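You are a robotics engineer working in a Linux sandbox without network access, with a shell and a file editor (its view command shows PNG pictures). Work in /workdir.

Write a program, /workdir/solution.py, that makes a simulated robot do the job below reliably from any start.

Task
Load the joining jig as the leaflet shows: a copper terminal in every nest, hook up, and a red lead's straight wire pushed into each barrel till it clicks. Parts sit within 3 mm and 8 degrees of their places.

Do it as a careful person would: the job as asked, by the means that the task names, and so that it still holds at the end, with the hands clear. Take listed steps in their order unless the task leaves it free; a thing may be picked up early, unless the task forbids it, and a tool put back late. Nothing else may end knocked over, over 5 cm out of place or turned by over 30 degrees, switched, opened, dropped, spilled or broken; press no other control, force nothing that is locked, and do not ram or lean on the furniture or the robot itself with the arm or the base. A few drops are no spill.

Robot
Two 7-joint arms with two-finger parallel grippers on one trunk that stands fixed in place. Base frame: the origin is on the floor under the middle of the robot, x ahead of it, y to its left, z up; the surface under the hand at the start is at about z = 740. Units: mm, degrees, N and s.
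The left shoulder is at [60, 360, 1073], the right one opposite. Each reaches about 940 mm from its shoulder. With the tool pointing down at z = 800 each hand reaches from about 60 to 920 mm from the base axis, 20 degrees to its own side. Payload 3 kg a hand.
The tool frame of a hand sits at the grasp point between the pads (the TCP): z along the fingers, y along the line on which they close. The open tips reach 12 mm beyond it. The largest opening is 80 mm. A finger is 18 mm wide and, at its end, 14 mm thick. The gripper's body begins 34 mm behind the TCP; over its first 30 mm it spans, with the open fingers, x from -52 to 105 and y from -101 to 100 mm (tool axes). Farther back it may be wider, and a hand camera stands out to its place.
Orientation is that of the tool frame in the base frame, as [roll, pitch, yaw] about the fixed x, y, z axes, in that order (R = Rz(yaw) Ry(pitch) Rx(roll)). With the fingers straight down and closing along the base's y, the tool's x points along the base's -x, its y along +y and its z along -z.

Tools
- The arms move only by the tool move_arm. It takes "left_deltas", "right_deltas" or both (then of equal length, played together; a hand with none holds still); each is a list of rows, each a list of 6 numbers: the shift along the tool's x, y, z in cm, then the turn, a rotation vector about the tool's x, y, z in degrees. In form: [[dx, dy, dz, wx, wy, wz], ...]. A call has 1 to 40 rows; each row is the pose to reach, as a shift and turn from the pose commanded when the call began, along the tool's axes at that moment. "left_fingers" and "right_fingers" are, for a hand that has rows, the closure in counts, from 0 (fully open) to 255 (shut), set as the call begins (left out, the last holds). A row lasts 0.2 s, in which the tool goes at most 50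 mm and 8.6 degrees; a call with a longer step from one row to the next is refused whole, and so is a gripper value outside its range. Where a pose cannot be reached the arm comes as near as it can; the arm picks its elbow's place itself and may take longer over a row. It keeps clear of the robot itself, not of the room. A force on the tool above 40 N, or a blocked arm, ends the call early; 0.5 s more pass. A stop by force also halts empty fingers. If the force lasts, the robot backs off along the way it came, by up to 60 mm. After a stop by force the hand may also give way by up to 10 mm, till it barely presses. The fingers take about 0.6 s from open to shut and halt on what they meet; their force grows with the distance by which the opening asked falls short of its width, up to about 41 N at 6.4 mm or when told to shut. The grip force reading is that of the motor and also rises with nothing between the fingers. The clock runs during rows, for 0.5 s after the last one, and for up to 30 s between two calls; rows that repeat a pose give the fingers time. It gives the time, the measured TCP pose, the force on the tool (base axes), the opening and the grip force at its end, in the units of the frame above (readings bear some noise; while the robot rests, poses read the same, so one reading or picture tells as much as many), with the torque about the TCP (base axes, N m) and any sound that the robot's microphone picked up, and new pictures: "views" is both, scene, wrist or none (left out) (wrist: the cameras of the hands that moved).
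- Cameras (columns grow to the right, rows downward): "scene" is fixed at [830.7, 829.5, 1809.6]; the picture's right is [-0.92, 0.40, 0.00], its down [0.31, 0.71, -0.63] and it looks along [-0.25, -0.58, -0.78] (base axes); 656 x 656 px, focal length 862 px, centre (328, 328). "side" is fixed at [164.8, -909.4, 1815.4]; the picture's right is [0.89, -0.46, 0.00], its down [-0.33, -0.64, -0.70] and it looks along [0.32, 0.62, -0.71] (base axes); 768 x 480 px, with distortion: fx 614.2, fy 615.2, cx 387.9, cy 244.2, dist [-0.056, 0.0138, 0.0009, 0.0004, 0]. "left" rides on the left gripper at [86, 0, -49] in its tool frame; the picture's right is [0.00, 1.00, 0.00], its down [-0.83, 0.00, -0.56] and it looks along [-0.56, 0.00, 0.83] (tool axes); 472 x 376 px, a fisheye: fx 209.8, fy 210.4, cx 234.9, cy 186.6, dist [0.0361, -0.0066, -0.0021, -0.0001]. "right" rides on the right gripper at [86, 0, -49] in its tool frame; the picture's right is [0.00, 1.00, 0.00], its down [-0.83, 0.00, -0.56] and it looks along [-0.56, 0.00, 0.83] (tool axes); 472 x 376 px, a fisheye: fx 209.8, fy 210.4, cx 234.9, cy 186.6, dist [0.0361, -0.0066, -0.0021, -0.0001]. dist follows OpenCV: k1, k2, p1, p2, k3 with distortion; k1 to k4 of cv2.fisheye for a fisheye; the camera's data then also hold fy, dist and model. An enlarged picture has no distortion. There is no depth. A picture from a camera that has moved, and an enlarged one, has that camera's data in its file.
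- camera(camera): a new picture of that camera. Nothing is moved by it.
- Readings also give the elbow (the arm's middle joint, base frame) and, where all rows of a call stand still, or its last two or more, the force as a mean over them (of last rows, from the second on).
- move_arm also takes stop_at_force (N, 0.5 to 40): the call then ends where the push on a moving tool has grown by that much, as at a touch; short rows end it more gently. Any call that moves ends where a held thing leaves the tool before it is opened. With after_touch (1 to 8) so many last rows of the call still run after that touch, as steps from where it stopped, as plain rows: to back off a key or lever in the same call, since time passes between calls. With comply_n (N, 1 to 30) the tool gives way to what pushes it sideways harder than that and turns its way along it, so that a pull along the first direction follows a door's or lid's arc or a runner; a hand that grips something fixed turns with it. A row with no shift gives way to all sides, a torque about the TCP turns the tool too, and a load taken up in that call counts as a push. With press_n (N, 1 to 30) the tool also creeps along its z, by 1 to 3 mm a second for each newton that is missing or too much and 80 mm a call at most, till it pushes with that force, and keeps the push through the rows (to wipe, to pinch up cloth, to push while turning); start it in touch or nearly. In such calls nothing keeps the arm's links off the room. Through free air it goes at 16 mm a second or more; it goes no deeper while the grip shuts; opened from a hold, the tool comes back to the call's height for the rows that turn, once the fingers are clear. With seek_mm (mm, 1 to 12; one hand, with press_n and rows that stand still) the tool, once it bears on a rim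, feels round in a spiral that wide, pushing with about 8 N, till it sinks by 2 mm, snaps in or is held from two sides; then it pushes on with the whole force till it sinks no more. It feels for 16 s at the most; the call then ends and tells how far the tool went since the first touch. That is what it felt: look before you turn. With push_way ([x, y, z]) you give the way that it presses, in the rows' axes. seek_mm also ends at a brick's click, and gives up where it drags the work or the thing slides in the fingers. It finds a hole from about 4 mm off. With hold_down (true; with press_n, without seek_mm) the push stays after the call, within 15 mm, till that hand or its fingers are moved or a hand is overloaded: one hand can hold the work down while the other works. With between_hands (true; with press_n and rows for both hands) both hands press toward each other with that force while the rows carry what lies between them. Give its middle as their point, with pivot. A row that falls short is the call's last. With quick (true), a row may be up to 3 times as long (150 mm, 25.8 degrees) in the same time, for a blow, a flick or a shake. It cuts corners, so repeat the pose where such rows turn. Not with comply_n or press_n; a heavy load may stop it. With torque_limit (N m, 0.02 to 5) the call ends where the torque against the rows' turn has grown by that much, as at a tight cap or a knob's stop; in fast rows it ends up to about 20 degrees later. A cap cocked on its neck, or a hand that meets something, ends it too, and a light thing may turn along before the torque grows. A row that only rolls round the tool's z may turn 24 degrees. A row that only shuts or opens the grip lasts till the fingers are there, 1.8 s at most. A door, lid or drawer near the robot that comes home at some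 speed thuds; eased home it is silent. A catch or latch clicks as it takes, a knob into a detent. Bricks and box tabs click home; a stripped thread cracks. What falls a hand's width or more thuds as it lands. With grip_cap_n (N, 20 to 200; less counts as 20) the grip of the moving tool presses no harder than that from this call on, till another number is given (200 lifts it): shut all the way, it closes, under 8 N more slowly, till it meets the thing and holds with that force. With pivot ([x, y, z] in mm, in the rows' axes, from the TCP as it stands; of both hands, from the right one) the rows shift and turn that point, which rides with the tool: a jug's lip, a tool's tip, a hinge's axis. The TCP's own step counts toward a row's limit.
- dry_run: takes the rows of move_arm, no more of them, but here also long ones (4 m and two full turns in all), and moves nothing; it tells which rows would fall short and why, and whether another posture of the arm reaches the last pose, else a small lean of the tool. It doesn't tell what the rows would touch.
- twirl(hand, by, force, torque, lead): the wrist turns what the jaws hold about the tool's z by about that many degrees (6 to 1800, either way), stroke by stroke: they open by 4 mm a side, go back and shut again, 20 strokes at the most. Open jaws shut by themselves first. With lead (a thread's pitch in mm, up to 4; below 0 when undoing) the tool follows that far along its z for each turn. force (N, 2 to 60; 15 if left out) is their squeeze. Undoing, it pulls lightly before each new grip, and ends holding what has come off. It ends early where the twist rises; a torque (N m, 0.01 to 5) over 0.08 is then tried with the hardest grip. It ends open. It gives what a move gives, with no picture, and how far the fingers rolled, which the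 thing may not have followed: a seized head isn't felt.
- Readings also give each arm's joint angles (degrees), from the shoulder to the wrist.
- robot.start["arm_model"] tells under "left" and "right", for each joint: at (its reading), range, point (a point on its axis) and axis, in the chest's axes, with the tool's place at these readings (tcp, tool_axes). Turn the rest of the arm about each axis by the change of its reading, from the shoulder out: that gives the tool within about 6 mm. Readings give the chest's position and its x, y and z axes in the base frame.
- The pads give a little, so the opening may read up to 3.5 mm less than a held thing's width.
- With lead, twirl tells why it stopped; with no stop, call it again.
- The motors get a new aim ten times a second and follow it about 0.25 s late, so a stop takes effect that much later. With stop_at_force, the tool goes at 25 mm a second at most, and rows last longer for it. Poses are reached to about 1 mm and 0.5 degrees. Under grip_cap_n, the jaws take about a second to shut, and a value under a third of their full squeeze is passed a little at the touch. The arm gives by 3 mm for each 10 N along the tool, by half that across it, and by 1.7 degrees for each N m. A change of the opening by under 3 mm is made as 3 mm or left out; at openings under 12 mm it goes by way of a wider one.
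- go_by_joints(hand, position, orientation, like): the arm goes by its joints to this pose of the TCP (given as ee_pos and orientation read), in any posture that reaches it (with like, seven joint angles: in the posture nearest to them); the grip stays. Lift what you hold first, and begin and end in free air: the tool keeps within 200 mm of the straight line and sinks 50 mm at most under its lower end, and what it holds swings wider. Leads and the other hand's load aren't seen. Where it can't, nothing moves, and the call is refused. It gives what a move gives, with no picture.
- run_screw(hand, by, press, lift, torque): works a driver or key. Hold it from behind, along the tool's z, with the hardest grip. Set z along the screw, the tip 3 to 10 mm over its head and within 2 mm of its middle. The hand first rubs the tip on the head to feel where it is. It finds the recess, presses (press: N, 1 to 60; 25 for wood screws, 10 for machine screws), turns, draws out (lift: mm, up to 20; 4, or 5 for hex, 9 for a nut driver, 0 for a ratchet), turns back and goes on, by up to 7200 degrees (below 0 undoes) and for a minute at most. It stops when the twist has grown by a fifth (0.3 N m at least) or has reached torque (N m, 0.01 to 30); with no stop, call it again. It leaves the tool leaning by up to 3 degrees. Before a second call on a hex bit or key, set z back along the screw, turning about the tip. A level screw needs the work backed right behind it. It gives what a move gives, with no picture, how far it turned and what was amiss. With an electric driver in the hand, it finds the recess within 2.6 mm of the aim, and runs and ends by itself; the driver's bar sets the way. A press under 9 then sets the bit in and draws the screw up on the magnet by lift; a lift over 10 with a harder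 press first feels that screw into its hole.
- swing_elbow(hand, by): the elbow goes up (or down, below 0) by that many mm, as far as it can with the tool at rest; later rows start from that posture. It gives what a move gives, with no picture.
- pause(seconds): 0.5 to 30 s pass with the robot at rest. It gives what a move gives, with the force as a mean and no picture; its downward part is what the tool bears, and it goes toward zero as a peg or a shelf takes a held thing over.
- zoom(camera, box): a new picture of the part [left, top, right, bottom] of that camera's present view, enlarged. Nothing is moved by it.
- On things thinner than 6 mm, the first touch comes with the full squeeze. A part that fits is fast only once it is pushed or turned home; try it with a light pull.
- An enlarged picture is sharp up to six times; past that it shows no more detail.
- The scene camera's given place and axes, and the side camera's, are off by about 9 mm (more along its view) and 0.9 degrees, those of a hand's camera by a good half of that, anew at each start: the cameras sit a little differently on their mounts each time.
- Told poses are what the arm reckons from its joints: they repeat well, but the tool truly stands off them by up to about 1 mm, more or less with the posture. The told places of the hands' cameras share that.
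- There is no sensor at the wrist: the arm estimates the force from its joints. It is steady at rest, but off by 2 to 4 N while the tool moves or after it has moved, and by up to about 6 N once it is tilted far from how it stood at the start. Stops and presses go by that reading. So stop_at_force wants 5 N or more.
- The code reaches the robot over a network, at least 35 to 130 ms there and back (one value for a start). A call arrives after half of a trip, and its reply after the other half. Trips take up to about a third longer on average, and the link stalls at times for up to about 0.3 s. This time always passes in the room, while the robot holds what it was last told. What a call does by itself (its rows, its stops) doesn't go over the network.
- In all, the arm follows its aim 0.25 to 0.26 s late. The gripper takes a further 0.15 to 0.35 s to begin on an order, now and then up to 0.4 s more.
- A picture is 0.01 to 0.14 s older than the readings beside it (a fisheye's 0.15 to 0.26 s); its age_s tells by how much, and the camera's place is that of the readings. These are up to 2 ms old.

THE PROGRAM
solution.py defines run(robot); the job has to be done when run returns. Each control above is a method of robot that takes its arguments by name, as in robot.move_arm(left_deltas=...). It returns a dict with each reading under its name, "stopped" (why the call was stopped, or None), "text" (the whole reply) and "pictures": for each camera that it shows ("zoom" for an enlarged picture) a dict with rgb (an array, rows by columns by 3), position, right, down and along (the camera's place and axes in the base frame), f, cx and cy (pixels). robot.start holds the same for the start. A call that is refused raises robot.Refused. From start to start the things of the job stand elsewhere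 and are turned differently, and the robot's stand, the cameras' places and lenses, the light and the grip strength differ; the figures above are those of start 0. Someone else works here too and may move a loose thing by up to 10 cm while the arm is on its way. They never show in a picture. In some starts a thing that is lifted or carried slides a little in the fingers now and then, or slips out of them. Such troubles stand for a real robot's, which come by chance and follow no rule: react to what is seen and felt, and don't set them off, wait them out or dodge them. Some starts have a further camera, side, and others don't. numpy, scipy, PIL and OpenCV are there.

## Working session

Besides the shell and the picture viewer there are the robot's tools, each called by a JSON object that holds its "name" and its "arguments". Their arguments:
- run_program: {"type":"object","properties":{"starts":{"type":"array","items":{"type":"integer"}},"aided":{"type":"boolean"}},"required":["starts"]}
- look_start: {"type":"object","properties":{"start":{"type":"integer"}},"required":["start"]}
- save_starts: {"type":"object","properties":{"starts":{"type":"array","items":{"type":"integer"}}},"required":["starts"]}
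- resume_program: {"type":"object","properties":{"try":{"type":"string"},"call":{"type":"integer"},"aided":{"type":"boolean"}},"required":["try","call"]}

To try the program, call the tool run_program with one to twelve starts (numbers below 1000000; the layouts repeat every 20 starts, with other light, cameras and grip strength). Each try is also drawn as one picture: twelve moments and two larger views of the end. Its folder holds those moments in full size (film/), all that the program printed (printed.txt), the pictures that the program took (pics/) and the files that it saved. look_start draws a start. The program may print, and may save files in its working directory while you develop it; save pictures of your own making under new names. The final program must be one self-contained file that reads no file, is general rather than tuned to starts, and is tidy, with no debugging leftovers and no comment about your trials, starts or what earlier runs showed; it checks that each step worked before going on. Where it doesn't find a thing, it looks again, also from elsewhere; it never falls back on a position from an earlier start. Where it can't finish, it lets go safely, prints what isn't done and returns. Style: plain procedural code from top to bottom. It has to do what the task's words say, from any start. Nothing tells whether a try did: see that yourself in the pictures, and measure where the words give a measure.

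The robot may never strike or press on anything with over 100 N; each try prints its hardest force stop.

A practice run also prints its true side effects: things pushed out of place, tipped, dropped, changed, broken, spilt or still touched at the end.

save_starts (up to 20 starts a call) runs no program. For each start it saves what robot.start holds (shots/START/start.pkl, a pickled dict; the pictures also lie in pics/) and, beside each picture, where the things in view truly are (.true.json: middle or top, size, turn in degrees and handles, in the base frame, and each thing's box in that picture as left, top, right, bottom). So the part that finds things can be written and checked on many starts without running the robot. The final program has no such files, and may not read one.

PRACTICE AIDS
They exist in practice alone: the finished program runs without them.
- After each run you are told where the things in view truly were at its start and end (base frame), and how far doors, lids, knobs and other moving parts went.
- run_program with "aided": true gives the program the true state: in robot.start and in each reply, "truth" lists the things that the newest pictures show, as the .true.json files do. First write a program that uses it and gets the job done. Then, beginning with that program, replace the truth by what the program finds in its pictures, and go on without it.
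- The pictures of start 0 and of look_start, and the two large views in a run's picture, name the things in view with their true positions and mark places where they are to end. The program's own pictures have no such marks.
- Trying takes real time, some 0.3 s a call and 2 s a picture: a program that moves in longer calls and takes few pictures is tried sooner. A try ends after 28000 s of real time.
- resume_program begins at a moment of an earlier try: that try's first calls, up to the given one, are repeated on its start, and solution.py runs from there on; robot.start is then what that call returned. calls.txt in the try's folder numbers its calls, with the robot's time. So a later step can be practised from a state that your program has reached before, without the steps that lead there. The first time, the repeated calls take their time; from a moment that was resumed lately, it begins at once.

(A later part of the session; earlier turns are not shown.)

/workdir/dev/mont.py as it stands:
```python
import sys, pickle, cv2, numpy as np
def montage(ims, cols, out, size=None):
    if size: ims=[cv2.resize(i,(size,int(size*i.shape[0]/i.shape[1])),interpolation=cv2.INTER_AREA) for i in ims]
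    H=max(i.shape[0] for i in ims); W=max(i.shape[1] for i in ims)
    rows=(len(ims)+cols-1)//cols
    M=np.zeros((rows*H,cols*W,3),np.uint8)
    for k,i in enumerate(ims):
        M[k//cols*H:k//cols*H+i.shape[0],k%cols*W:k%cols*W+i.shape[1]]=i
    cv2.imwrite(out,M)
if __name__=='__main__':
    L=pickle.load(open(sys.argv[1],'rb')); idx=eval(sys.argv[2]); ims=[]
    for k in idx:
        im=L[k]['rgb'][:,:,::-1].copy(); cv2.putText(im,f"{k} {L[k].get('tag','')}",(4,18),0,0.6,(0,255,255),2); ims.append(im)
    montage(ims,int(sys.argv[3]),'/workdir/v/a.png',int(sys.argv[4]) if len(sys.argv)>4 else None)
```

{"name": "run_program", "arguments": {"starts": [0]}}

```text
start 0: the program ran to its end; ended at 76 s after 69 calls; force stops 0; side effects: none; picture: runs/005_start0/film.png
truly, at the start (base frame, mm): large copper terminal middle [430.0, 199.0, 747.0], turned -109.0 degrees; large copper terminal middle [498.0, 250.0, 747.0], turned -108.0 degrees; large copper terminal middle [534.0, 368.0, 747.0], turned -46.0 degrees; large copper terminal middle [572.0, 225.0, 747.0], turned -101.0 degrees; large copper terminal middle [539.0, 304.0, 747.0], turned -111.0 degrees; large copper terminal middle [649.0, 262.0, 747.0], turned -61.0 degrees; large copper terminal middle [787.0, 226.0, 747.0], turned -117.0 degrees; large copper terminal middle [780.0, 310.0, 747.0], turned -59.0 degrees; large copper terminal middle [686.0, 324.0, 747.0], turned -113.0 degrees; thick red lead middle [520.0, -284.0, 746.0], turned -94.0 degrees; thick red lead middle [517.0, -334.0, 746.0], turned -107.0 degrees; thick red lead middle [499.0, -412.0, 746.0], turned -88.0 degrees; thick red lead middle [693.0, -213.0, 746.0], turned -96.0 degrees; thick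 red lead middle [597.0, -277.0, 746.0], turned -137.0 degrees; thick red lead middle [599.0, -420.0, 746.0], turned -127.0 degrees; thick red lead middle [672.0, -276.0, 746.0], turned -70.0 degrees
truly, at the end (base frame, mm): large copper terminal middle [430.0, 199.0, 747.0], turned -109.0 degrees; large copper terminal middle [498.0, 250.0, 747.0], turned -108.0 degrees; large copper terminal middle [534.0, 368.0, 747.0], turned -46.0 degrees; large copper terminal middle [572.0, 225.0, 747.0], turned -101.0 degrees; large copper terminal middle [539.0, 304.0, 747.0], turned -111.0 degrees; large copper terminal middle [649.0, 262.0, 747.0], turned -61.0 degrees; large copper terminal middle [787.0, 226.0, 747.0], turned -117.0 degrees; large copper terminal middle [780.0, 310.0, 747.0], turned -59.0 degrees; large copper terminal middle [686.0, 324.0, 747.0], turned -113.0 degrees; thick red lead middle [520.0, -284.0, 746.0], turned -94.0 degrees; thick red lead middle [517.0, -334.0, 746.0], turned -107.0 degrees; thick red lead middle [499.0, -412.0, 746.0], turned -88.0 degrees; thick red lead middle [693.0, -213.0, 746.0], turned -96.0 degrees; thick red lead middle [597.0, -277.0, 746.0], turned -137.0 degrees; thick red lead middle [599.0, -420.0, 746.0], turned -127.0 degrees; thick red lead middle [672.0, -276.0, 746.0], turned -70.0 degrees
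0, 0.5] w 80.0 0.1 t 22.5 None 
left go [582.  106.5 816.1] err [0.3 0.6 0.5] [-0.3   0.1  -0.13] F [2.0, -0.4, 0.3] w 80.0 0.0 t 24.2 None 
left go [582.   56.7 799.3] err [-0.8 -0.3  0.2] [ 0.2  -0.41 -0.08] F [0.2, 1.1, -1.0] w 80.0 0.1 t 26.9 None 
left go [574.9  92.9 815.6] err [-0.   0.3 -0.7] [-0.07  0.07 -0.  ] F [0.7, -0.4, 0.6] w 80.0 0.0 t 29.7 None 
left go [572.1  98.3 815.6] err [-0.2 -0.6  0.5] [ 0.12 -0.08 -0.1 ] F [1.7, -0.5, -1.0] w 80.0 0.0 t 32.0 None 
left go [600. 200. 900.] err [ 0.5  0.2 -0.7] [-0.2  0.2  0.2] F [0.9, 0.0, 0.2] w 80.0 0.0 t 35.3 None 
left go [655.2 250.8 805.5] err [0.3 1.  0. ] [-0.1   0.18 -0.1 ] F [0.3, 1.6, 0.0] w 80.0 0.0 t 37.2 None 
left go [646.2 267.1 806.6] err [ 0.1 -0.3  0.2] [ 0.18 -0.12 -0.14] F [0.3, 0.3, -0.4] w 80.0 0.0 t 38.8 None 
left go [670.  224.1 788.3] err [ 0.2 -0.1 -0.4] [ 0.04 -0.07  0.14] F [0.6, 1.5, -0.9] w 80.0 0.0 t 41.4 None 
left go [661.4 258.7 805.5] err [0.1 0.3 0.8] [-0.   0.   0.1] F [1.3, 0.7, 0.7] w 80.0 0.1 t 44.2 None 
left go [660.2 268.2 805.5] err [-0.4 -0.2 -0.6] [-0.11  0.4  -0.1 ] F [0.8, 0.0, 0.7] w 80.0 0.0 t 46.6 None 
left go [686.9 283.  788.3] err [-0.2 -0.2  0.5] [ 0.17 -0.48  0.06] F [1.5, -0.1, -1.0] w 80.0 0.0 t 48.6 None 
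left go [643.9 259.2 806.6] err [0.5 0.3 0.3] [-0.06  0.31  0.23] F [0.5, -0.2, 0.1] w 80.0 0.0 t 51.2 None 
left go [652.3 274.4 805.5] err [-0.3 -0.3 -0.5] [ 0.22  0.04 -0.1 ] F [1.3, -0.7, -1.0] w 80.0 0.0 t 53.6 None 
left go [ 500.  400. 1000.] err [-0.4  1.8 -0.7] [-0.2 -0.4 -0. ] F [-0.5, 0.6, -0.9] w 80.0 0.0 t 56.7 None 
right go [ 529.3 -337.8  804.5] err [ 0.1 -0.2  0.1] [-0.15 -0.16  0.1 ] F [-1.3, 0.6, 1.5] w 80.0 0.1 t 59.2 None 
right go [ 558.5 -346.7  787.3] err [-0.5  0.1  0. ] [ 0.4   0.19 -0.12] F [-0.6, -0.5, -0.3] w 80.0 0.1 t 61.2 None 
right go [ 511.4 -332.3  805.6] err [ 0.4  0.1 -0.4] [-0.24 -0.14 -0.06] F [0.4, 1.0, -0.7] w 80.0 0.0 t 63.8 None 
right go [ 528.3 -328.   804.5] err [-0.4 -0.4  0.5] [0.17 0.32 0.2 ] F [0.5, 0.6, 0.5] w 80.0 0.1 t 66.2 None 
right go [ 520.8 -321.7  804.5] err [ 0.4  0.2 -0.9] [-0.06 -0.19 -0.1 ] F [0.5, -1.3, 1.5] w 80.0 0.0 t 68.7 None 
right go [ 529.7 -292.5  787.3] err [-0.3  0.   0. ] [ 0.19 -0.06 -0.2 ] F [1.0, -0.8, -2.4] w 80.0 0.1 t 70.7 None 
right go [ 515.3 -339.6  805.6] err [0.4 0.1 0.6] [-0.22 -0.03  0.07] F [-0.4, 0.8, -1.1] w 80.0 0.1 t 73.3 None 
right go [ 510.6 -322.9  804.5] err [ 0.3 -0.1 -0.6] [-0.1   0.17 -0.1 ] F [2.3, 0.2, 0.9] w 80.0 0.0 t 75.9 None
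```

```bash
cd /workdir && python3 dev/mont.py runs/005_start0/log.pkl "range(0,22,2)" 4; cp v/a.png v/b.png;  python3 dev/mont.py runs/005_start0/log.pkl "range(22,38)" 4
```

```text
(no output)
```

View /workdir/v/b.png

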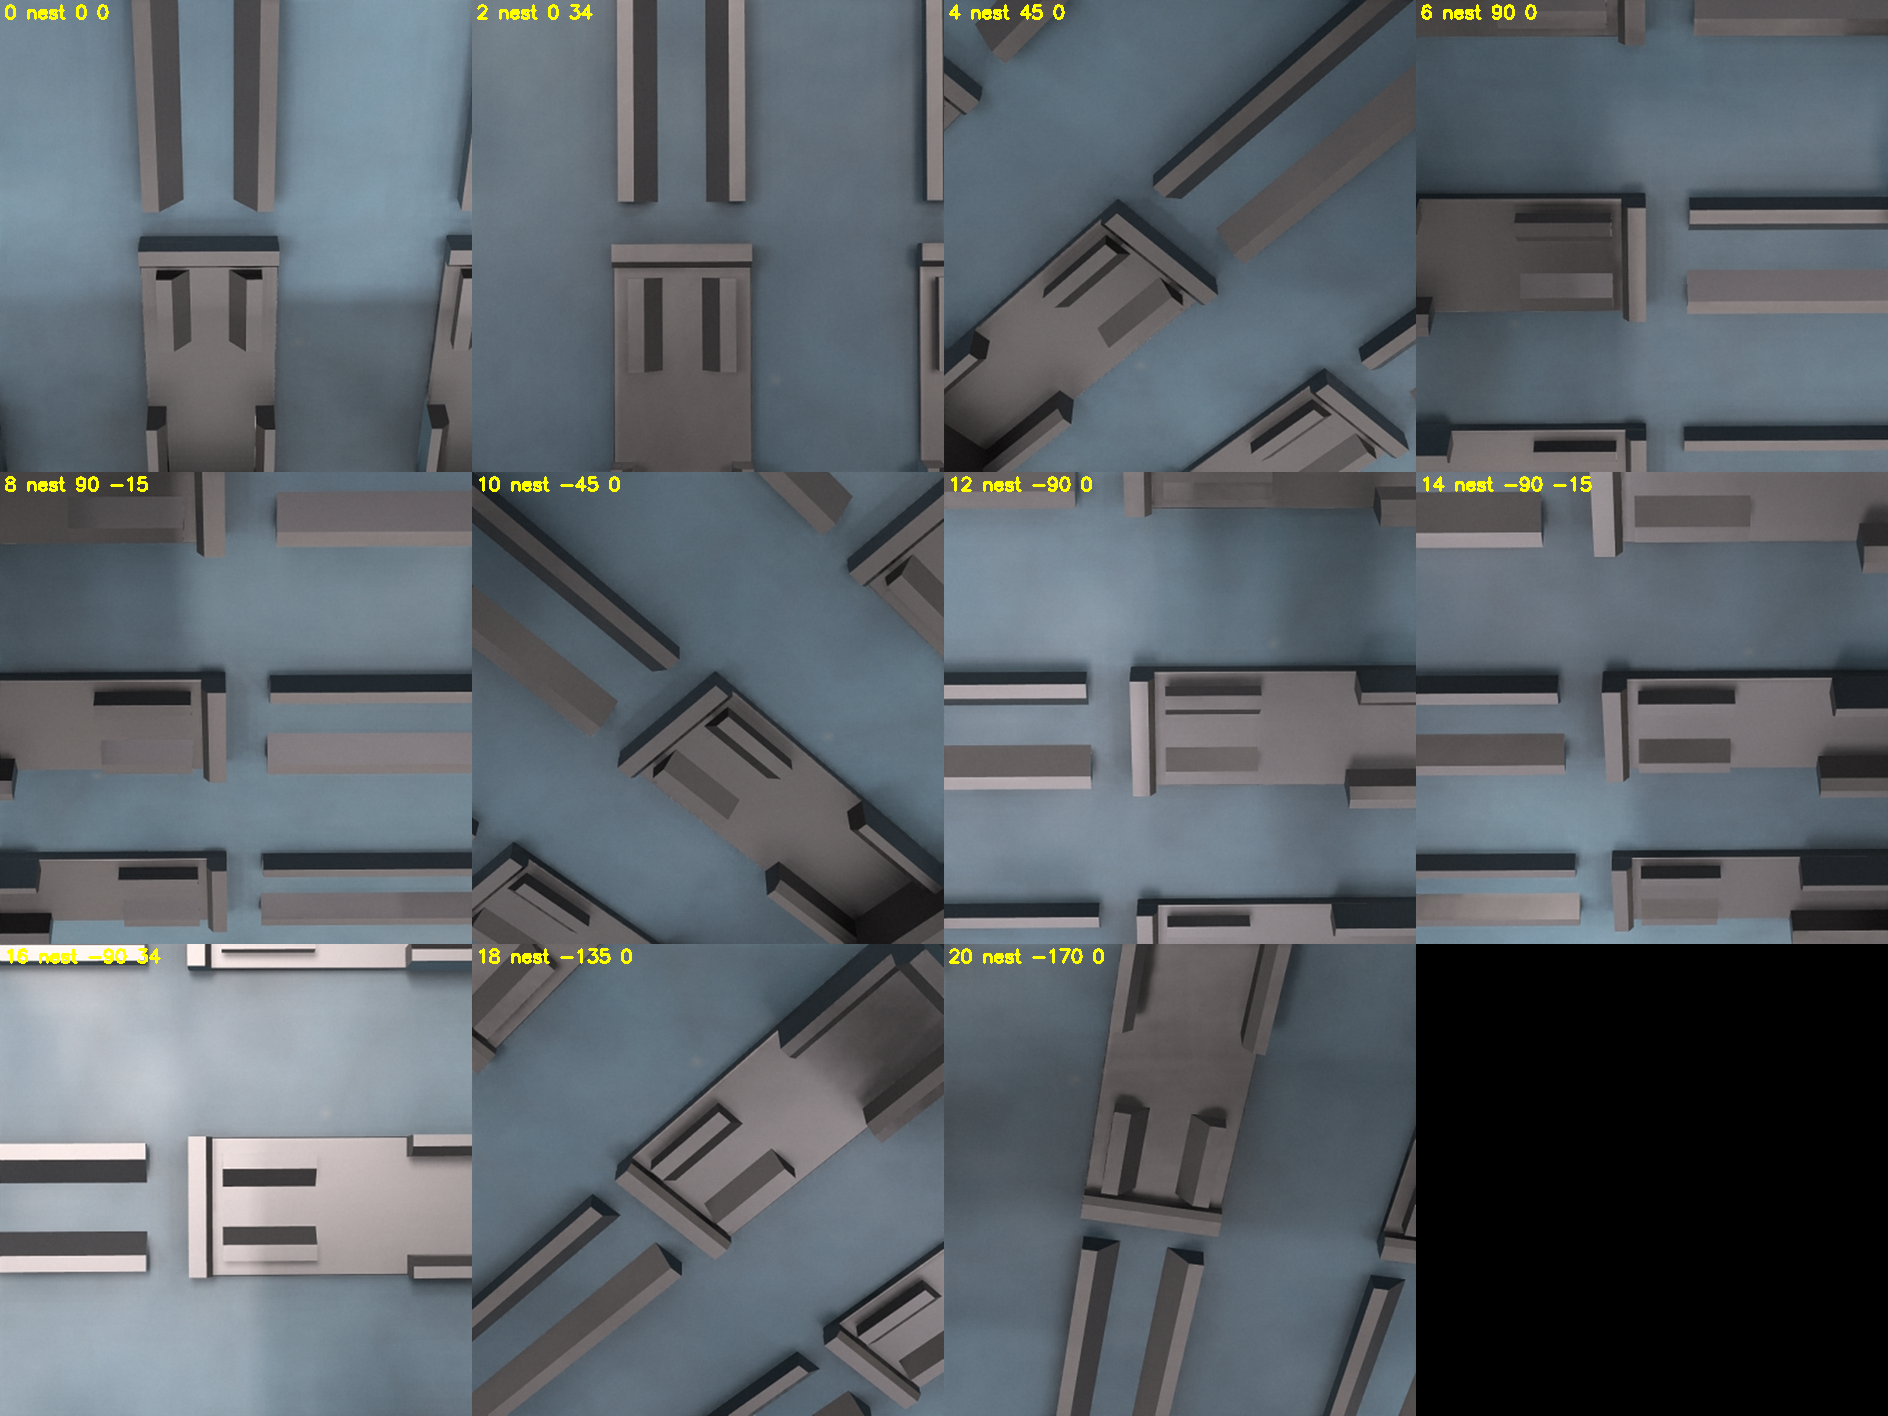

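View /workdir/v/a.png

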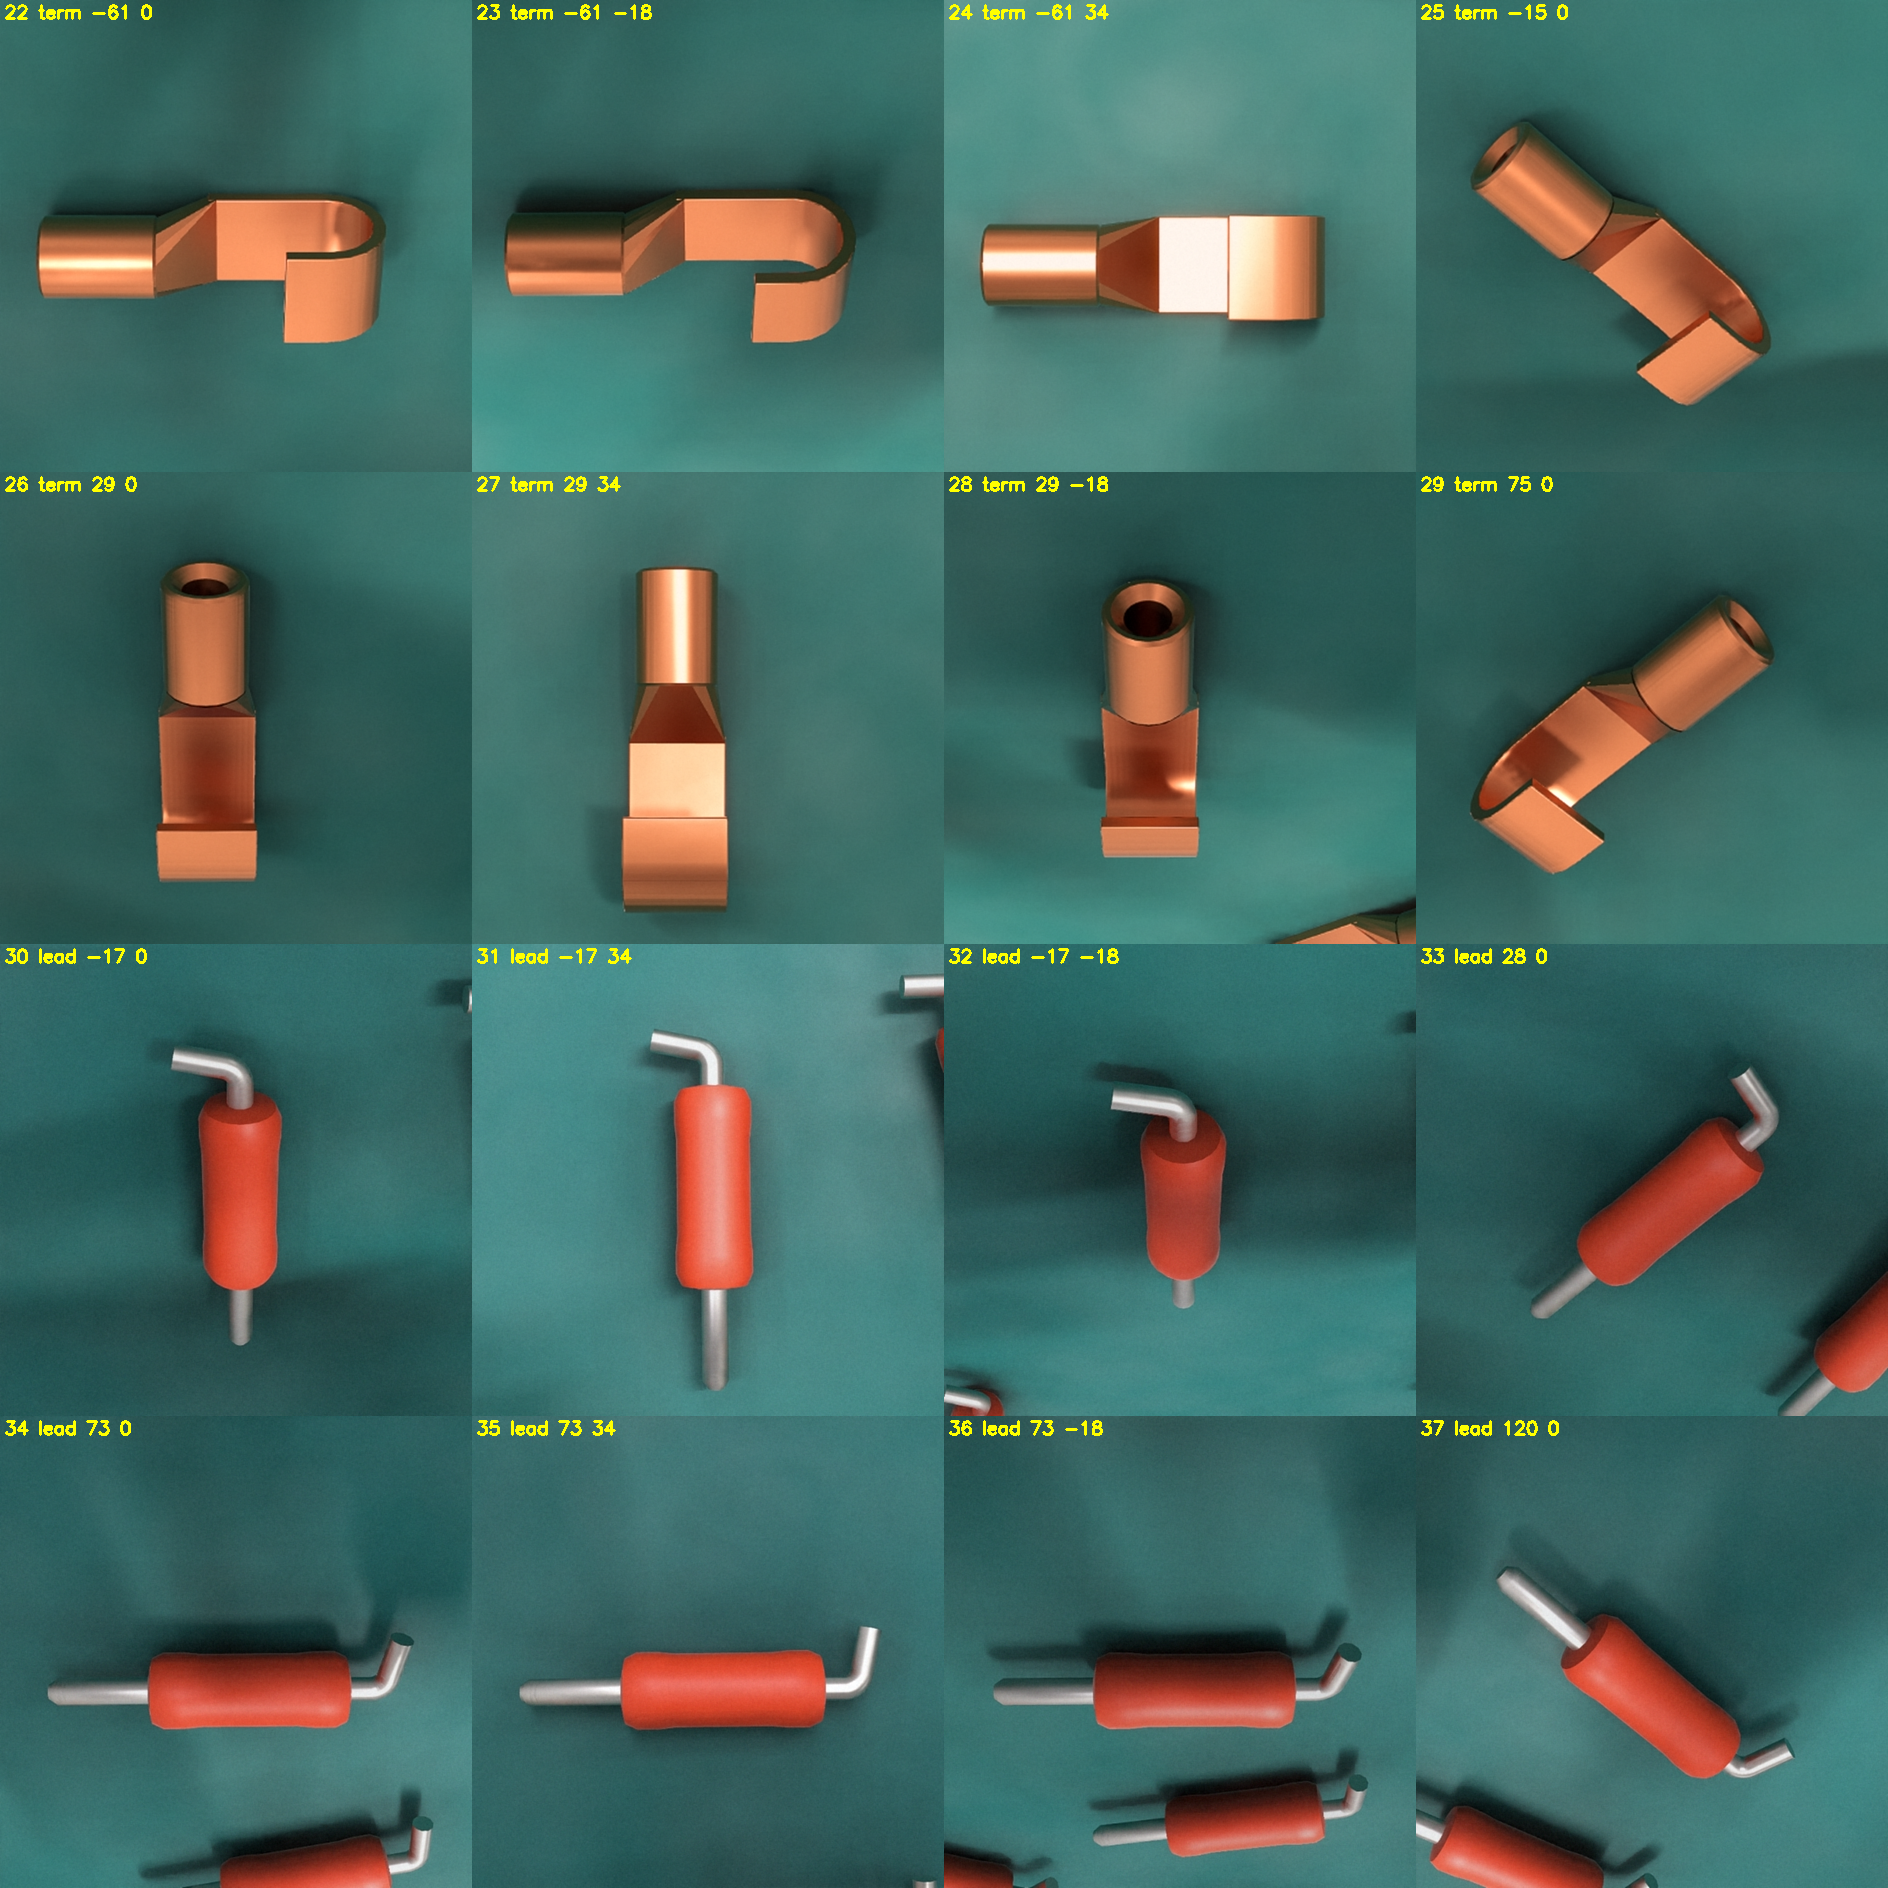

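```bash
cd /workdir && cat > dev/rect.py <<'EOF'
import pickle, numpy as np, cv2
def rect(p, z, x0, x1, y0, y1, s=10, grid=5):
    ys=np.arange(y1,y0,-1/s); xs=np.arange(x1,x0,-1/s)
    X,Y=np.meshgrid(xs,ys,indexing='ij')
    P=np.stack([X,Y,np.full_like(X,z)],-1)-p['position']
    d=P@p['along']
    im=cv2.remap(p['rgb'][:,:,::-1],(p['cx']+p['f']*(P@p['right'])/d-0.5).astype('f4'),(p['cy']+p['f']*(P@p['down'])/d-0.5).astype('f4'),cv2.INTER_CUBIC)
    im=im.copy()
    for x in range(int(np.ceil(x0/grid))*grid,int(x1),grid):
        r=int((x1-x)*s); cv2.line(im,(0,r),(12,r),(0,255,255)); cv2.putText(im,str(x),(14,r+4),0,0.35,(0,255,255))
    for y in range(int(np.ceil(y0/grid))*grid,int(y1),grid):
        c=int((y1-y)*s); cv2.line(im,(c,0),(c,12),(0,255,255)); cv2.putText(im,str(y),(c-10,24),0,0.35,(0,255,255))
    return im
EOF
python3 -c "
import sys; sys.path.insert(0,'dev')
from rect import *
L=pickle.load(open('runs/005_start0/log.pkl','rb'))
a=rect(L[3],748,505,645,65,190,7,10); b=rect(L[13],748,505,645,65,190,7,10)
cv2.imwrite('v/a.png',np.hstack([a,b]))
"
```

```text
(no output)
```

View /workdir/v/a.png

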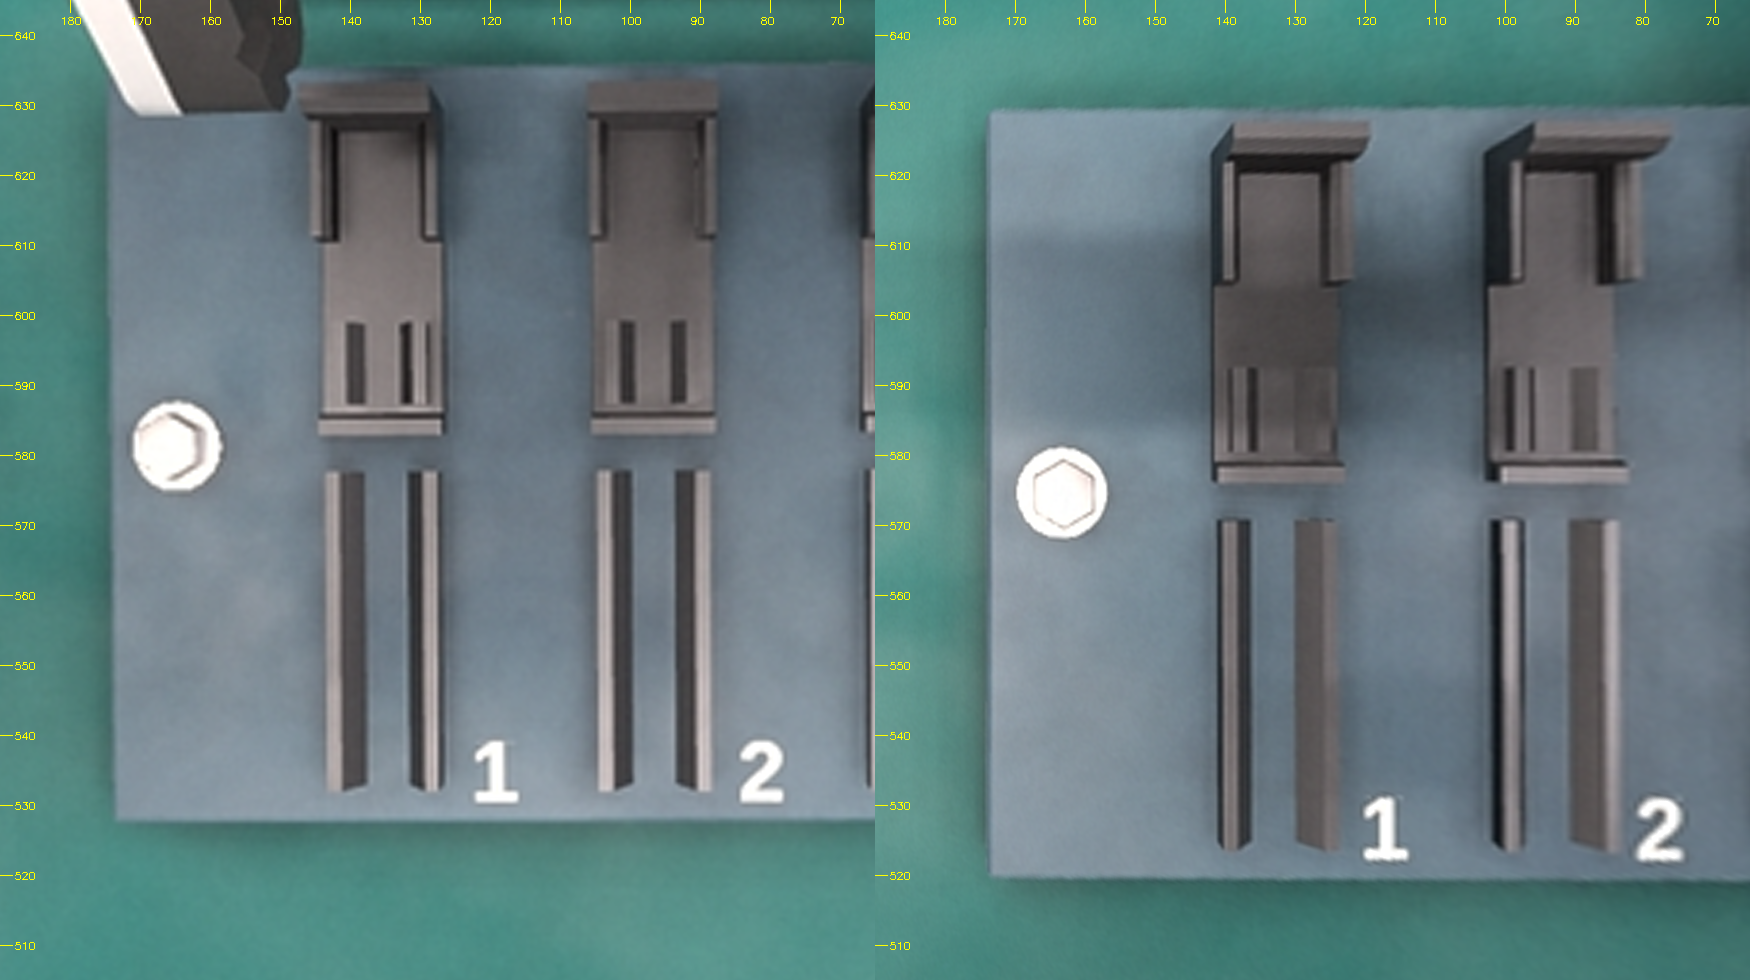

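```bash
cd /workdir && cat > dev/geo.py <<'EOF'
import pickle, numpy as np, cv2
from scipy.spatial import ConvexHull
from scipy.spatial.transform import Rotation as Rot
from scipy.ndimage import map_coordinates
def rv(w): return Rot.from_rotvec(np.array(w,float),degrees=True).as_matrix()
def cam(p,m):
    R=np.array([p['right'],p['down'],p['along']]).T
    U,_,V=np.linalg.svd(R); R=U@V
    return np.array(p['position'])+R@m[:3], R@rv(m[3:6])
def proj(p,m,X):
    C,R=cam(p,m); Y=(X-C)@R
    return np.c_[p['cx']+p['f']*Y[:,0]/Y[:,2]-.5,p['cy']+p['f']*Y[:,1]/Y[:,2]-.5]
def back(p,m,u,z):
    C,R=cam(p,m); d=np.c_[(u[:,0]+.5-p['cx'])/p['f'],(u[:,1]+.5-p['cy'])/p['f'],np.ones(len(u))]@R.T
    return C+d*((z-C[2])/d[:,2])[:,None]
def topo(pieces):
    out=[];off=0;planes=[]
    for V in pieces:
        h=ConvexHull(V); eq=h.equations; planes.append(np.unique(eq.round(6),axis=0))
        for f,s in enumerate(h.simplices):
            for k in range(3):
                g=h.neighbors[f,k]
                if g>f and eq[f,:3]@eq[g,:3]<0.99999:
                    a,b=[s[j] for j in range(3) if j!=k]; out.append((off+a,off+b,*eq[f,:3],*eq[g,:3]))
        off+=len(V)
    return np.array(out),planes
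def samples(pieces,C,step,crease=30):
    E,planes=topo(pieces); V=np.vstack(pieces)
    a=E[:,0].astype(int); b=E[:,1].astype(int); d=C-V[a]
    f1=(E[:,2:5]*d).sum(1)>0; f2=(E[:,5:8]*d).sum(1)>0
    ok=(f1^f2)|(f1&f2&((E[:,2:5]*E[:,5:8]).sum(1)<np.cos(np.radians(crease))))
    A=[];B=[];T=[]
    for i,j in zip(a[ok],b[ok]):
        n=max(1,int(np.linalg.norm(V[i]-V[j])/step)); t=(np.arange(n)+.5)/n
        A+=[i]*n;B+=[j]*n;T+=list(t)
    A=np.array(A);B=np.array(B);T=np.array(T)[:,None]
    X=V[A]*(1-T)+V[B]*T; D=C-X; vis=np.ones(len(X),bool)
    for pl in planes:
        s=X@pl[:,:3].T+pl[:,3]+0.02; r=D@pl[:,:3].T
        with np.errstate(divide='ignore',invalid='ignore'):
            t=-s/r
        lo=np.where(r<0,t,0).max(1).clip(0); hi=np.where(r>0,t,1).min(1)
        vis&=~(hi>lo)
    return A[vis],B[vis],T[vis]
def find(img,u,n,rng,sig=None):
    s=np.arange(-rng-1.5,rng+1.51,0.5); t=np.c_[-n[:,1],n[:,0]]
    prof=0
    for k in (-1.5,0,1.5):
        P=u[:,None]+n[:,None]*s[None,:,None]+k*t[:,None]
        prof=prof+cv2.remap(img,P[...,0].astype('f4'),P[...,1].astype('f4'),cv2.INTER_LINEAR,borderMode=cv2.BORDER_REPLICATE)/3
    g=np.linalg.norm(prof[:,4:]-prof[:,:-4],axis=2); s=s[2:-2]
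    pk=(g[:,1:-1]>=g[:,2:])&(g[:,1:-1]>=g[:,:-2])
    sc=np.minimum(g[:,1:-1],25)*pk*np.exp(-.5*(s[1:-1]/(sig or rng*.6))**2)
    k=sc.argmax(1)+1; i=np.arange(len(u))
    a,b,c=g[i,k-1],g[i,k],g[i,k+1]
    off=s[k]+0.5*np.clip(0.5*(a-c)/np.minimum(a-2*b+c,-1e-6),-1,1)
    return off,b*(sc.max(1)>0)
def box(x0,x1,y0,y1,z0,z1):
    return np.array([[x,y,z] for x in (x0,x1) for y in (y0,y1) for z in (z0,z1)],float)
def prx(x0,x1,yz): return np.array([[x,y,z] for x in (x0,x1) for y,z in yz],float)
def pry(y0,y1,xz): return np.array([[x,y,z] for y in (y0,y1) for x,z in xz],float)
def draw(p,u,s=2,col=(0,255,255)):
    im=cv2.resize(p['rgb'][:,:,::-1],None,fx=s,fy=s,interpolation=cv2.INTER_CUBIC)
    for q in u:
        if np.all(np.abs(q)<5000): cv2.circle(im,(int(round((q[0]+.5)*s-.5)),int(round((q[1]+.5)*s-.5))),1 if s>1 else 0,col,-1)
    return im
EOF
cat > dev/cal0.py <<'EOF'
import sys; sys.path.insert(0,'dev')
from geo import *
from scipy.optimize import least_squares
L=pickle.load(open('runs/005_start0/log.pkl','rb'))
L0=pickle.load(open('runs/004_start0/log.pkl','rb'))
P=[L[i] for i in range(1,22,2)]+[L0[i] for i in (0,6,8,10,12)]
ref=np.array([[578,164,749]]+[[531,118-38*i,748] for i in range(9)],float)
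obs=[]
for k,p in enumerate(P):
    m=(p['rgb'].min(2)>190).astype('u1')
    m=cv2.morphologyEx(m,cv2.MORPH_CLOSE,np.ones((3,3)))
    n,lab,st,c=cv2.connectedComponentsWithStats(m)
    for j in range(1,n):
        x,y,w,h,a=st[j]
        if a<15 or a>3000 or x<2 or y<2 or x+w>470 or y+h>470: continue
        X=back(p,np.zeros(6),c[j:j+1],748)[0]; d=np.linalg.norm(ref-X,axis=1)
        if d.min()<12: obs.append((k,d.argmin(),c[j]))
print(len(obs),[ (k,j) for k,j,_ in obs])
def f(x):
    X=ref+x[6:].reshape(-1,3)
    return np.r_[np.concatenate([proj(P[k],x[:6],X[j:j+1])[0]-c for k,j,c in obs]),x[6:]*0.02,(X[1:,2]-X[1,2])*5,x[:3]*.02]
r=least_squares(f,np.zeros(36),loss='soft_l1')
print(r.x[:6].round(2)); print((ref+r.x[6:].reshape(-1,3)).round(1)); print(np.abs(r.fun[:2*len(obs)]).round(1))
EOF
python3 dev/cal0.py
```

```text
81 [(0, np.int64(4)), (0, np.int64(3)), (0, np.int64(2)), (0, np.int64(1)), (0, np.int64(0)), (1, np.int64(2)), (1, np.int64(1)), (1, np.int64(4)), (1, np.int64(3)), (1, np.int64(2)), (1, np.int64(0)), (2, np.int64(3)), (2, np.int64(2)), (2, np.int64(1)), (3, np.int64(4)), (3, np.int64(3)), (3, np.int64(2)), (3, np.int64(1)), (4, np.int64(4)), (4, np.int64(3)), (4, np.int64(2)), (5, np.int64(1)), (5, np.int64(0)), (5, np.int64(2)), (5, np.int64(3)), (5, np.int64(4)), (5, np.int64(5)), (5, np.int64(6)), (6, np.int64(0)), (6, np.int64(1)), (6, np.int64(2)), (6, np.int64(3)), (6, np.int64(4)), (6, np.int64(5)), (7, np.int64(0)), (7, np.int64(1)), (7, np.int64(2)), (7, np.int64(3)), (7, np.int64(4)), (8, np.int64(0)), (8, np.int64(1)), (8, np.int64(2)), (8, np.int64(3)), (8, np.int64(4)), (9, np.int64(0)), (9, np.int64(1)), (9, np.int64(2)), (9, np.int64(3)), (9, np.int64(4)), (9, np.int64(5)), (9, np.int64(6)), (9, np.int64(7)), (9, np.int64(8)), (10,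 np.int64(0)), (10, np.int64(1)), (10, np.int64(2)), (10, np.int64(3)), (10, np.int64(4)), (10, np.int64(5)), (10, np.int64(6)), (11, np.int64(6)), (11, np.int64(5)), (11, np.int64(4)), (11, np.int64(3)), (11, np.int64(2)), (11, np.int64(1)), (11, np.int64(0)), (12, np.int64(3)), (12, np.int64(2)), (12, np.int64(1)), (12, np.int64(0)), (13, np.int64(2)), (13, np.int64(1)), (13, np.int64(0)), (14, np.int64(1)), (14, np.int64(0)), (14, np.int64(2)), (15, np.int64(4)), (15, np.int64(3)), (15, np.int64(2)), (15, np.int64(1))]
[ 2.26 -2.67 -8.01  0.39  0.5   0.25]
[[ 577.9  171.1  751.6]
 [ 528.6  123.9  749.8]
 [ 528.9   84.   749.8]
 [ 529.2   43.8  749.8]
 [ 529.     3.7  749.8]
 [ 529.4  -36.   749.8]
 [ 529.4  -76.1  749.8]
 [ 534.5 -109.4  749.8]
 [ 531.  -150.1  749.8]
 [ 531.  -186.   749.8]]
[ 0.5  0.1  0.3  0.3  0.4  0.6  0.5  0.1  1.3  0.8  0.1  0.5  0.4  0.4
  0.4  0.   0.5  0.3 15.3  2.6  0.9  0.   0.3  0.6  0.3  0.3  0.2  0.1
  0.2  0.2  0.1  0.1  0.2  0.1  0.3  0.   0.1  0.4  0.1  0.   0.2  0.1
  0.7  0.5  0.9  1.4  0.5  0.2  0.4  0.   0.1  0.   0.1  0.1  0.1  0.1
  0.1  0.4  0.1  0.6  0.2  0.4  0.3  0.4  0.2  0.2  0.1  0.   3.1  6.3
  0.1  0.   0.1  0.   0.1  0.1  0.6  0.4  0.   0.7  1.   0.3  0.1  0.4
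  2.9  0.5  0.   0.8  0.4  0.5  0.1  0.2  0.4  0.1  0.4  0.   0.3  0.2
  0.   0.1  0.1  0.2  0.   0.   0.   0.   0.7  0.9  0.4  0.1  0.6  0.
  0.2  0.   0.2  0.1  0.   0.1  0.1  0.1  0.2  0.1  0.2  0.1  0.5  0.
  0.4  0.1  0.7  0.   0.6  0.2  1.3  0.3  0.1  0.1  0.   0.5  0.3  0.1
  0.6  0.   0.6  0.7  0.6  0.6  0.8  1.4  2.2  0.2  0.2  3.6  1.9  0.1
  0.4  0.4  0.2  0.6  0.   0.4  0.4  0.3]
```

```bash
cd /workdir && cat > dev/fitjig.py <<'EOF'
import sys; sys.path.insert(0,'dev')
from geo import *
L=pickle.load(open('runs/005_start0/log.pkl','rb'))
L0=pickle.load(open('runs/004_start0/log.pkl','rb'))
P=[L[i] for i in range(0,22)]+[L0[i] for i in (0,2,4,6,8,10,12)]
G=dict(px=56.7,py=201,ph=10,r0=-52,r1=-4.4,ri=3,rt=6,ro=8,rh=3,l0=1,lt=3.6,lb=4.5,ly=9,lh=3.5,fh=1.5,fy=8.9,c0=5.8,c1=17.8,ci=2.6,ct=4.7,co=6.7,ch=3.7,
 s0=30,si=6.3,st=7,so=9,sh=7,bb=46.5,bt=48,b1=51.5,by=9,bh=11)
K=list(G)
def model(g,sts):
    g=dict(zip(K,g)); globals().update(g)
    st_=[]
    for s in (1,-1):
        st_+=[prx(r0,r1,[(s*ri,0),(s*rt,rh),(s*ro,rh),(s*ro,0)]),prx(c0,c1,[(s*ci,fh),(s*ct,ch),(s*co,ch),(s*co,fh)]),
              prx(s0,bt+.3,[(s*si,fh),(s*st,sh),(s*so,sh),(s*so,fh)])]
    st_+=[pry(-ly,ly,[(l0,0),(l0,lh),(lt,lh),(lb,fh),(lb,0)]),box(l0+.5,b1-.5,-fy,fy,0,fh),pry(-by,by,[(bb,0),(bb,fh),(bt,bh),(b1,bh),(b1,0)])]
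    return [box(-px,px,-py,py,-ph,0)]+[v+[0,160-40*i,0] for i in sts for v in st_]
g=np.array(list(G.values()),float); m=np.array([2.26,-2.67,-8.01,.39,.5,.25]); J=np.array([578,-20,750,0,0,-.1])
nuis=np.zeros((len(P),6))
imgs=[cv2.GaussianBlur(p['rgb'].astype('f4'),(0,0),0.7) for p in P]
def world(J,X): return X@rv(J[3:]).T+J[:3]
for it,rng in enumerate([1,1,1,.8,.6,.5,.4,.4,.3,.3,.3]):
    N=len(g)+12+6*len(P); H=np.zeros((N,N)); b=np.zeros(N); stats=[]; U=[]
    sts=range(0,6)
    pcs=model(g,sts); V=np.vstack(pcs); dV=[(np.vstack(model(g+1e-3*e,sts))-V)/1e-3 for e in np.eye(len(g))]
    for k,p in enumerate(P):
        mk=m+nuis[k]; C,R=cam(p,mk); Cj=(C-J[:3])@rv(J[3:])
        A,B,T=samples(pcs,Cj,1.0)
        X=V[A]*(1-T)+V[B]*T; u=proj(p,mk,world(J,X))
        ok=(u>6).all(1)&(u<465).all(1)&((world(J,X)-C)@R[:,2]>20); A,B,T,X,u=A[ok],B[ok],T[ok],X[ok],u[ok]
        t=proj(p,mk,world(J,X+1e-3*(V[B]-V[A])))-u; t/=np.linalg.norm(t,axis=1)[:,None]+1e-12; n=np.c_[-t[:,1],t[:,0]]
        sc=p['f']/135
        off,s=find(imgs[k],u,n,max(2,rng*sc*1.5)); w=np.clip((s-5)/15,0,1)/(1+(off/(max(.5,rng*sc*.5)))**2)**2
        Jm=np.zeros((len(u),N))
        for i,d in enumerate(dV): Jm[:,i]=((proj(p,mk,world(J,X+1e-3*(d[A]*(1-T)+d[B]*T)))-u)*n).sum(1)/1e-3
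        for i,e in enumerate(np.eye(6)*1e-3):
            Jm[:,len(g)+i]=Jm[:,len(g)+12+6*k+i]=((proj(p,mk+e,world(J,X))-u)*n).sum(1)/1e-3
            Jm[:,len(g)+6+i]=((proj(p,mk,world(J+e,X))-u)*n).sum(1)/1e-3
        w=w*0.1
        H+=Jm.T@(Jm*w[:,None]); b+=Jm.T@(w*off); stats.append(np.median(np.abs(off[s>12]))); U.append(u)
    pr=np.r_[np.full(len(g),1.),np.full(12,1e-2),np.tile([1/.4**2]*3+[1/.05**2]*3,len(P))]
    if it<1: pr[:len(g)]=1e4
    b[len(g)+12:]-=pr[len(g)+12:]*nuis.ravel()
    d=np.linalg.solve(H+np.diag(pr),b); g+=d[:len(g)]; m+=d[len(g):len(g)+6]; J+=d[len(g)+6:len(g)+12]; nuis+=d[len(g)+12:].reshape(-1,6)
    print(it,np.mean(stats).round(2),m.round(2),J.round(2))
print({k:round(float(v),2) for k,v in zip(K,g)}); print(np.round(stats,2)); print(nuis[::2].round(2))
from mont import montage
montage([draw(P[k],U[k]) for k in (4,18,10,24)],2,'v/a.png')
EOF
time python3 dev/fitjig.py
```

```text
0 1.2 [ 2.51 -2.64 -8.36  0.37  0.42  0.3 ] [ 5.7808e+02 -1.9950e+01  7.4993e+02  1.0000e-02  1.0000e-02 -1.0000e-01]
1 0.74 [ 2.59 -2.63 -8.41  0.36  0.39  0.32] [ 5.7803e+02 -1.9950e+01  7.4987e+02 -1.0000e-02  4.0000e-02 -8.0000e-02]
2 0.29 [ 2.56 -2.66 -8.41  0.36  0.41  0.31] [ 5.7809e+02 -1.9950e+01  7.4979e+02 -1.0000e-02  3.0000e-02 -3.0000e-02]
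3 0.21 [ 2.5  -2.69 -8.39  0.36  0.43  0.27] [ 5.7819e+02 -1.9940e+01  7.4972e+02 -1.0000e-02  3.0000e-02  2.0000e-02]
4 0.2 [ 2.49 -2.7  -8.39  0.36  0.44  0.26] [ 5.7822e+02 -1.9940e+01  7.4970e+02 -1.0000e-02  3.0000e-02  4.0000e-02]
5 0.18 [ 2.5  -2.69 -8.39  0.36  0.43  0.25] [ 5.7822e+02 -1.9940e+01  7.4970e+02 -1.0000e-02  3.0000e-02  4.0000e-02]
6 0.18 [ 2.5  -2.69 -8.39  0.36  0.43  0.25] [ 5.7822e+02 -1.9940e+01  7.4970e+02 -1.0000e-02  2.0000e-02  4.0000e-02]
7 0.17 [ 2.5  -2.69 -8.39  0.36  0.43  0.25] [ 5.7822e+02 -1.9940e+01  7.4971e+02 -1.0000e-02  2.0000e-02  4.0000e-02]
8 0.17 [ 2.49 -2.69 -8.4   0.36  0.44  0.25] [ 5.7824e+02 -1.9940e+01  7.4971e+02 -1.0000e-02  2.0000e-02  5.0000e-02]
9 0.17 [ 2.49 -2.69 -8.4   0.36  0.44  0.25] [ 5.7824e+02 -1.9940e+01  7.4971e+02 -1.0000e-02  2.0000e-02  5.0000e-02]
10 0.17 [ 2.49 -2.69 -8.4   0.36  0.44  0.25] [ 5.7824e+02 -1.9940e+01  7.4971e+02 -1.0000e-02  2.0000e-02  5.0000e-02]
{'px': 56.61, 'py': 201.41, 'ph': 9.4, 'r0': -51.07, 'r1': -4.05, 'ri': 3.19, 'rt': 6.17, 'ro': 8.24, 'rh': 3.01, 'l0': 1.5, 'lt': 3.73, 'lb': 4.61, 'ly': 9.02, 'lh': 3.68, 'fh': 1.47, 'fy': 8.96, 'c0': 5.9, 'c1': 17.97, 'ci': 2.6, 'ct': 4.88, 'co': 6.93, 'ch': 3.82, 's0': 29.92, 'si': 6.41, 'st': 7.57, 'so': 9.06, 'sh': 6.52, 'bb': 46.19, 'bt': 47.78, 'b1': 51.3, 'by': 8.99, 'bh': 11.6}
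[0.15 0.17 0.14 0.19 0.13 0.17 0.14 0.17 0.15 0.17 0.12 0.24 0.16 0.21
 0.16 0.28 0.17 0.2  0.13 0.25 0.15 0.15 0.27 0.15 0.12 0.17 0.15 0.14
 0.12]
[[-0.23 -0.09 -0.05  0.01 -0.01  0.  ]
 [-0.06  0.15 -0.11 -0.01 -0.   -0.  ]
 [ 0.06  0.03  0.24  0.    0.01 -0.03]
 [ 0.05  0.04  0.19  0.    0.01 -0.02]
 [ 0.15 -0.05 -0.16 -0.    0.01 -0.  ]
 [ 0.01  0.    0.14  0.   -0.    0.02]
 [ 0.01 -0.14 -0.06  0.   -0.    0.  ]
 [ 0.08  0.09  0.15 -0.   -0.   -0.  ]
 [ 0.16  0.09  0.05 -0.    0.01 -0.01]
 [-0.    0.09 -0.09 -0.01 -0.    0.03]
 [-0.12  0.1  -0.22 -0.   -0.01  0.  ]
 [ 0.28 -0.13 -0.25  0.01  0.04  0.02]
 [ 0.25 -0.2   0.09  0.    0.01  0.  ]
 [ 0.1  -0.12 -0.28  0.01  0.01 -0.01]
 [-0.13 -0.1  -0.06 -0.    0.02 -0.04]]
real	0m29.453s
user	0m56.753s
sys	0m0.413s
```

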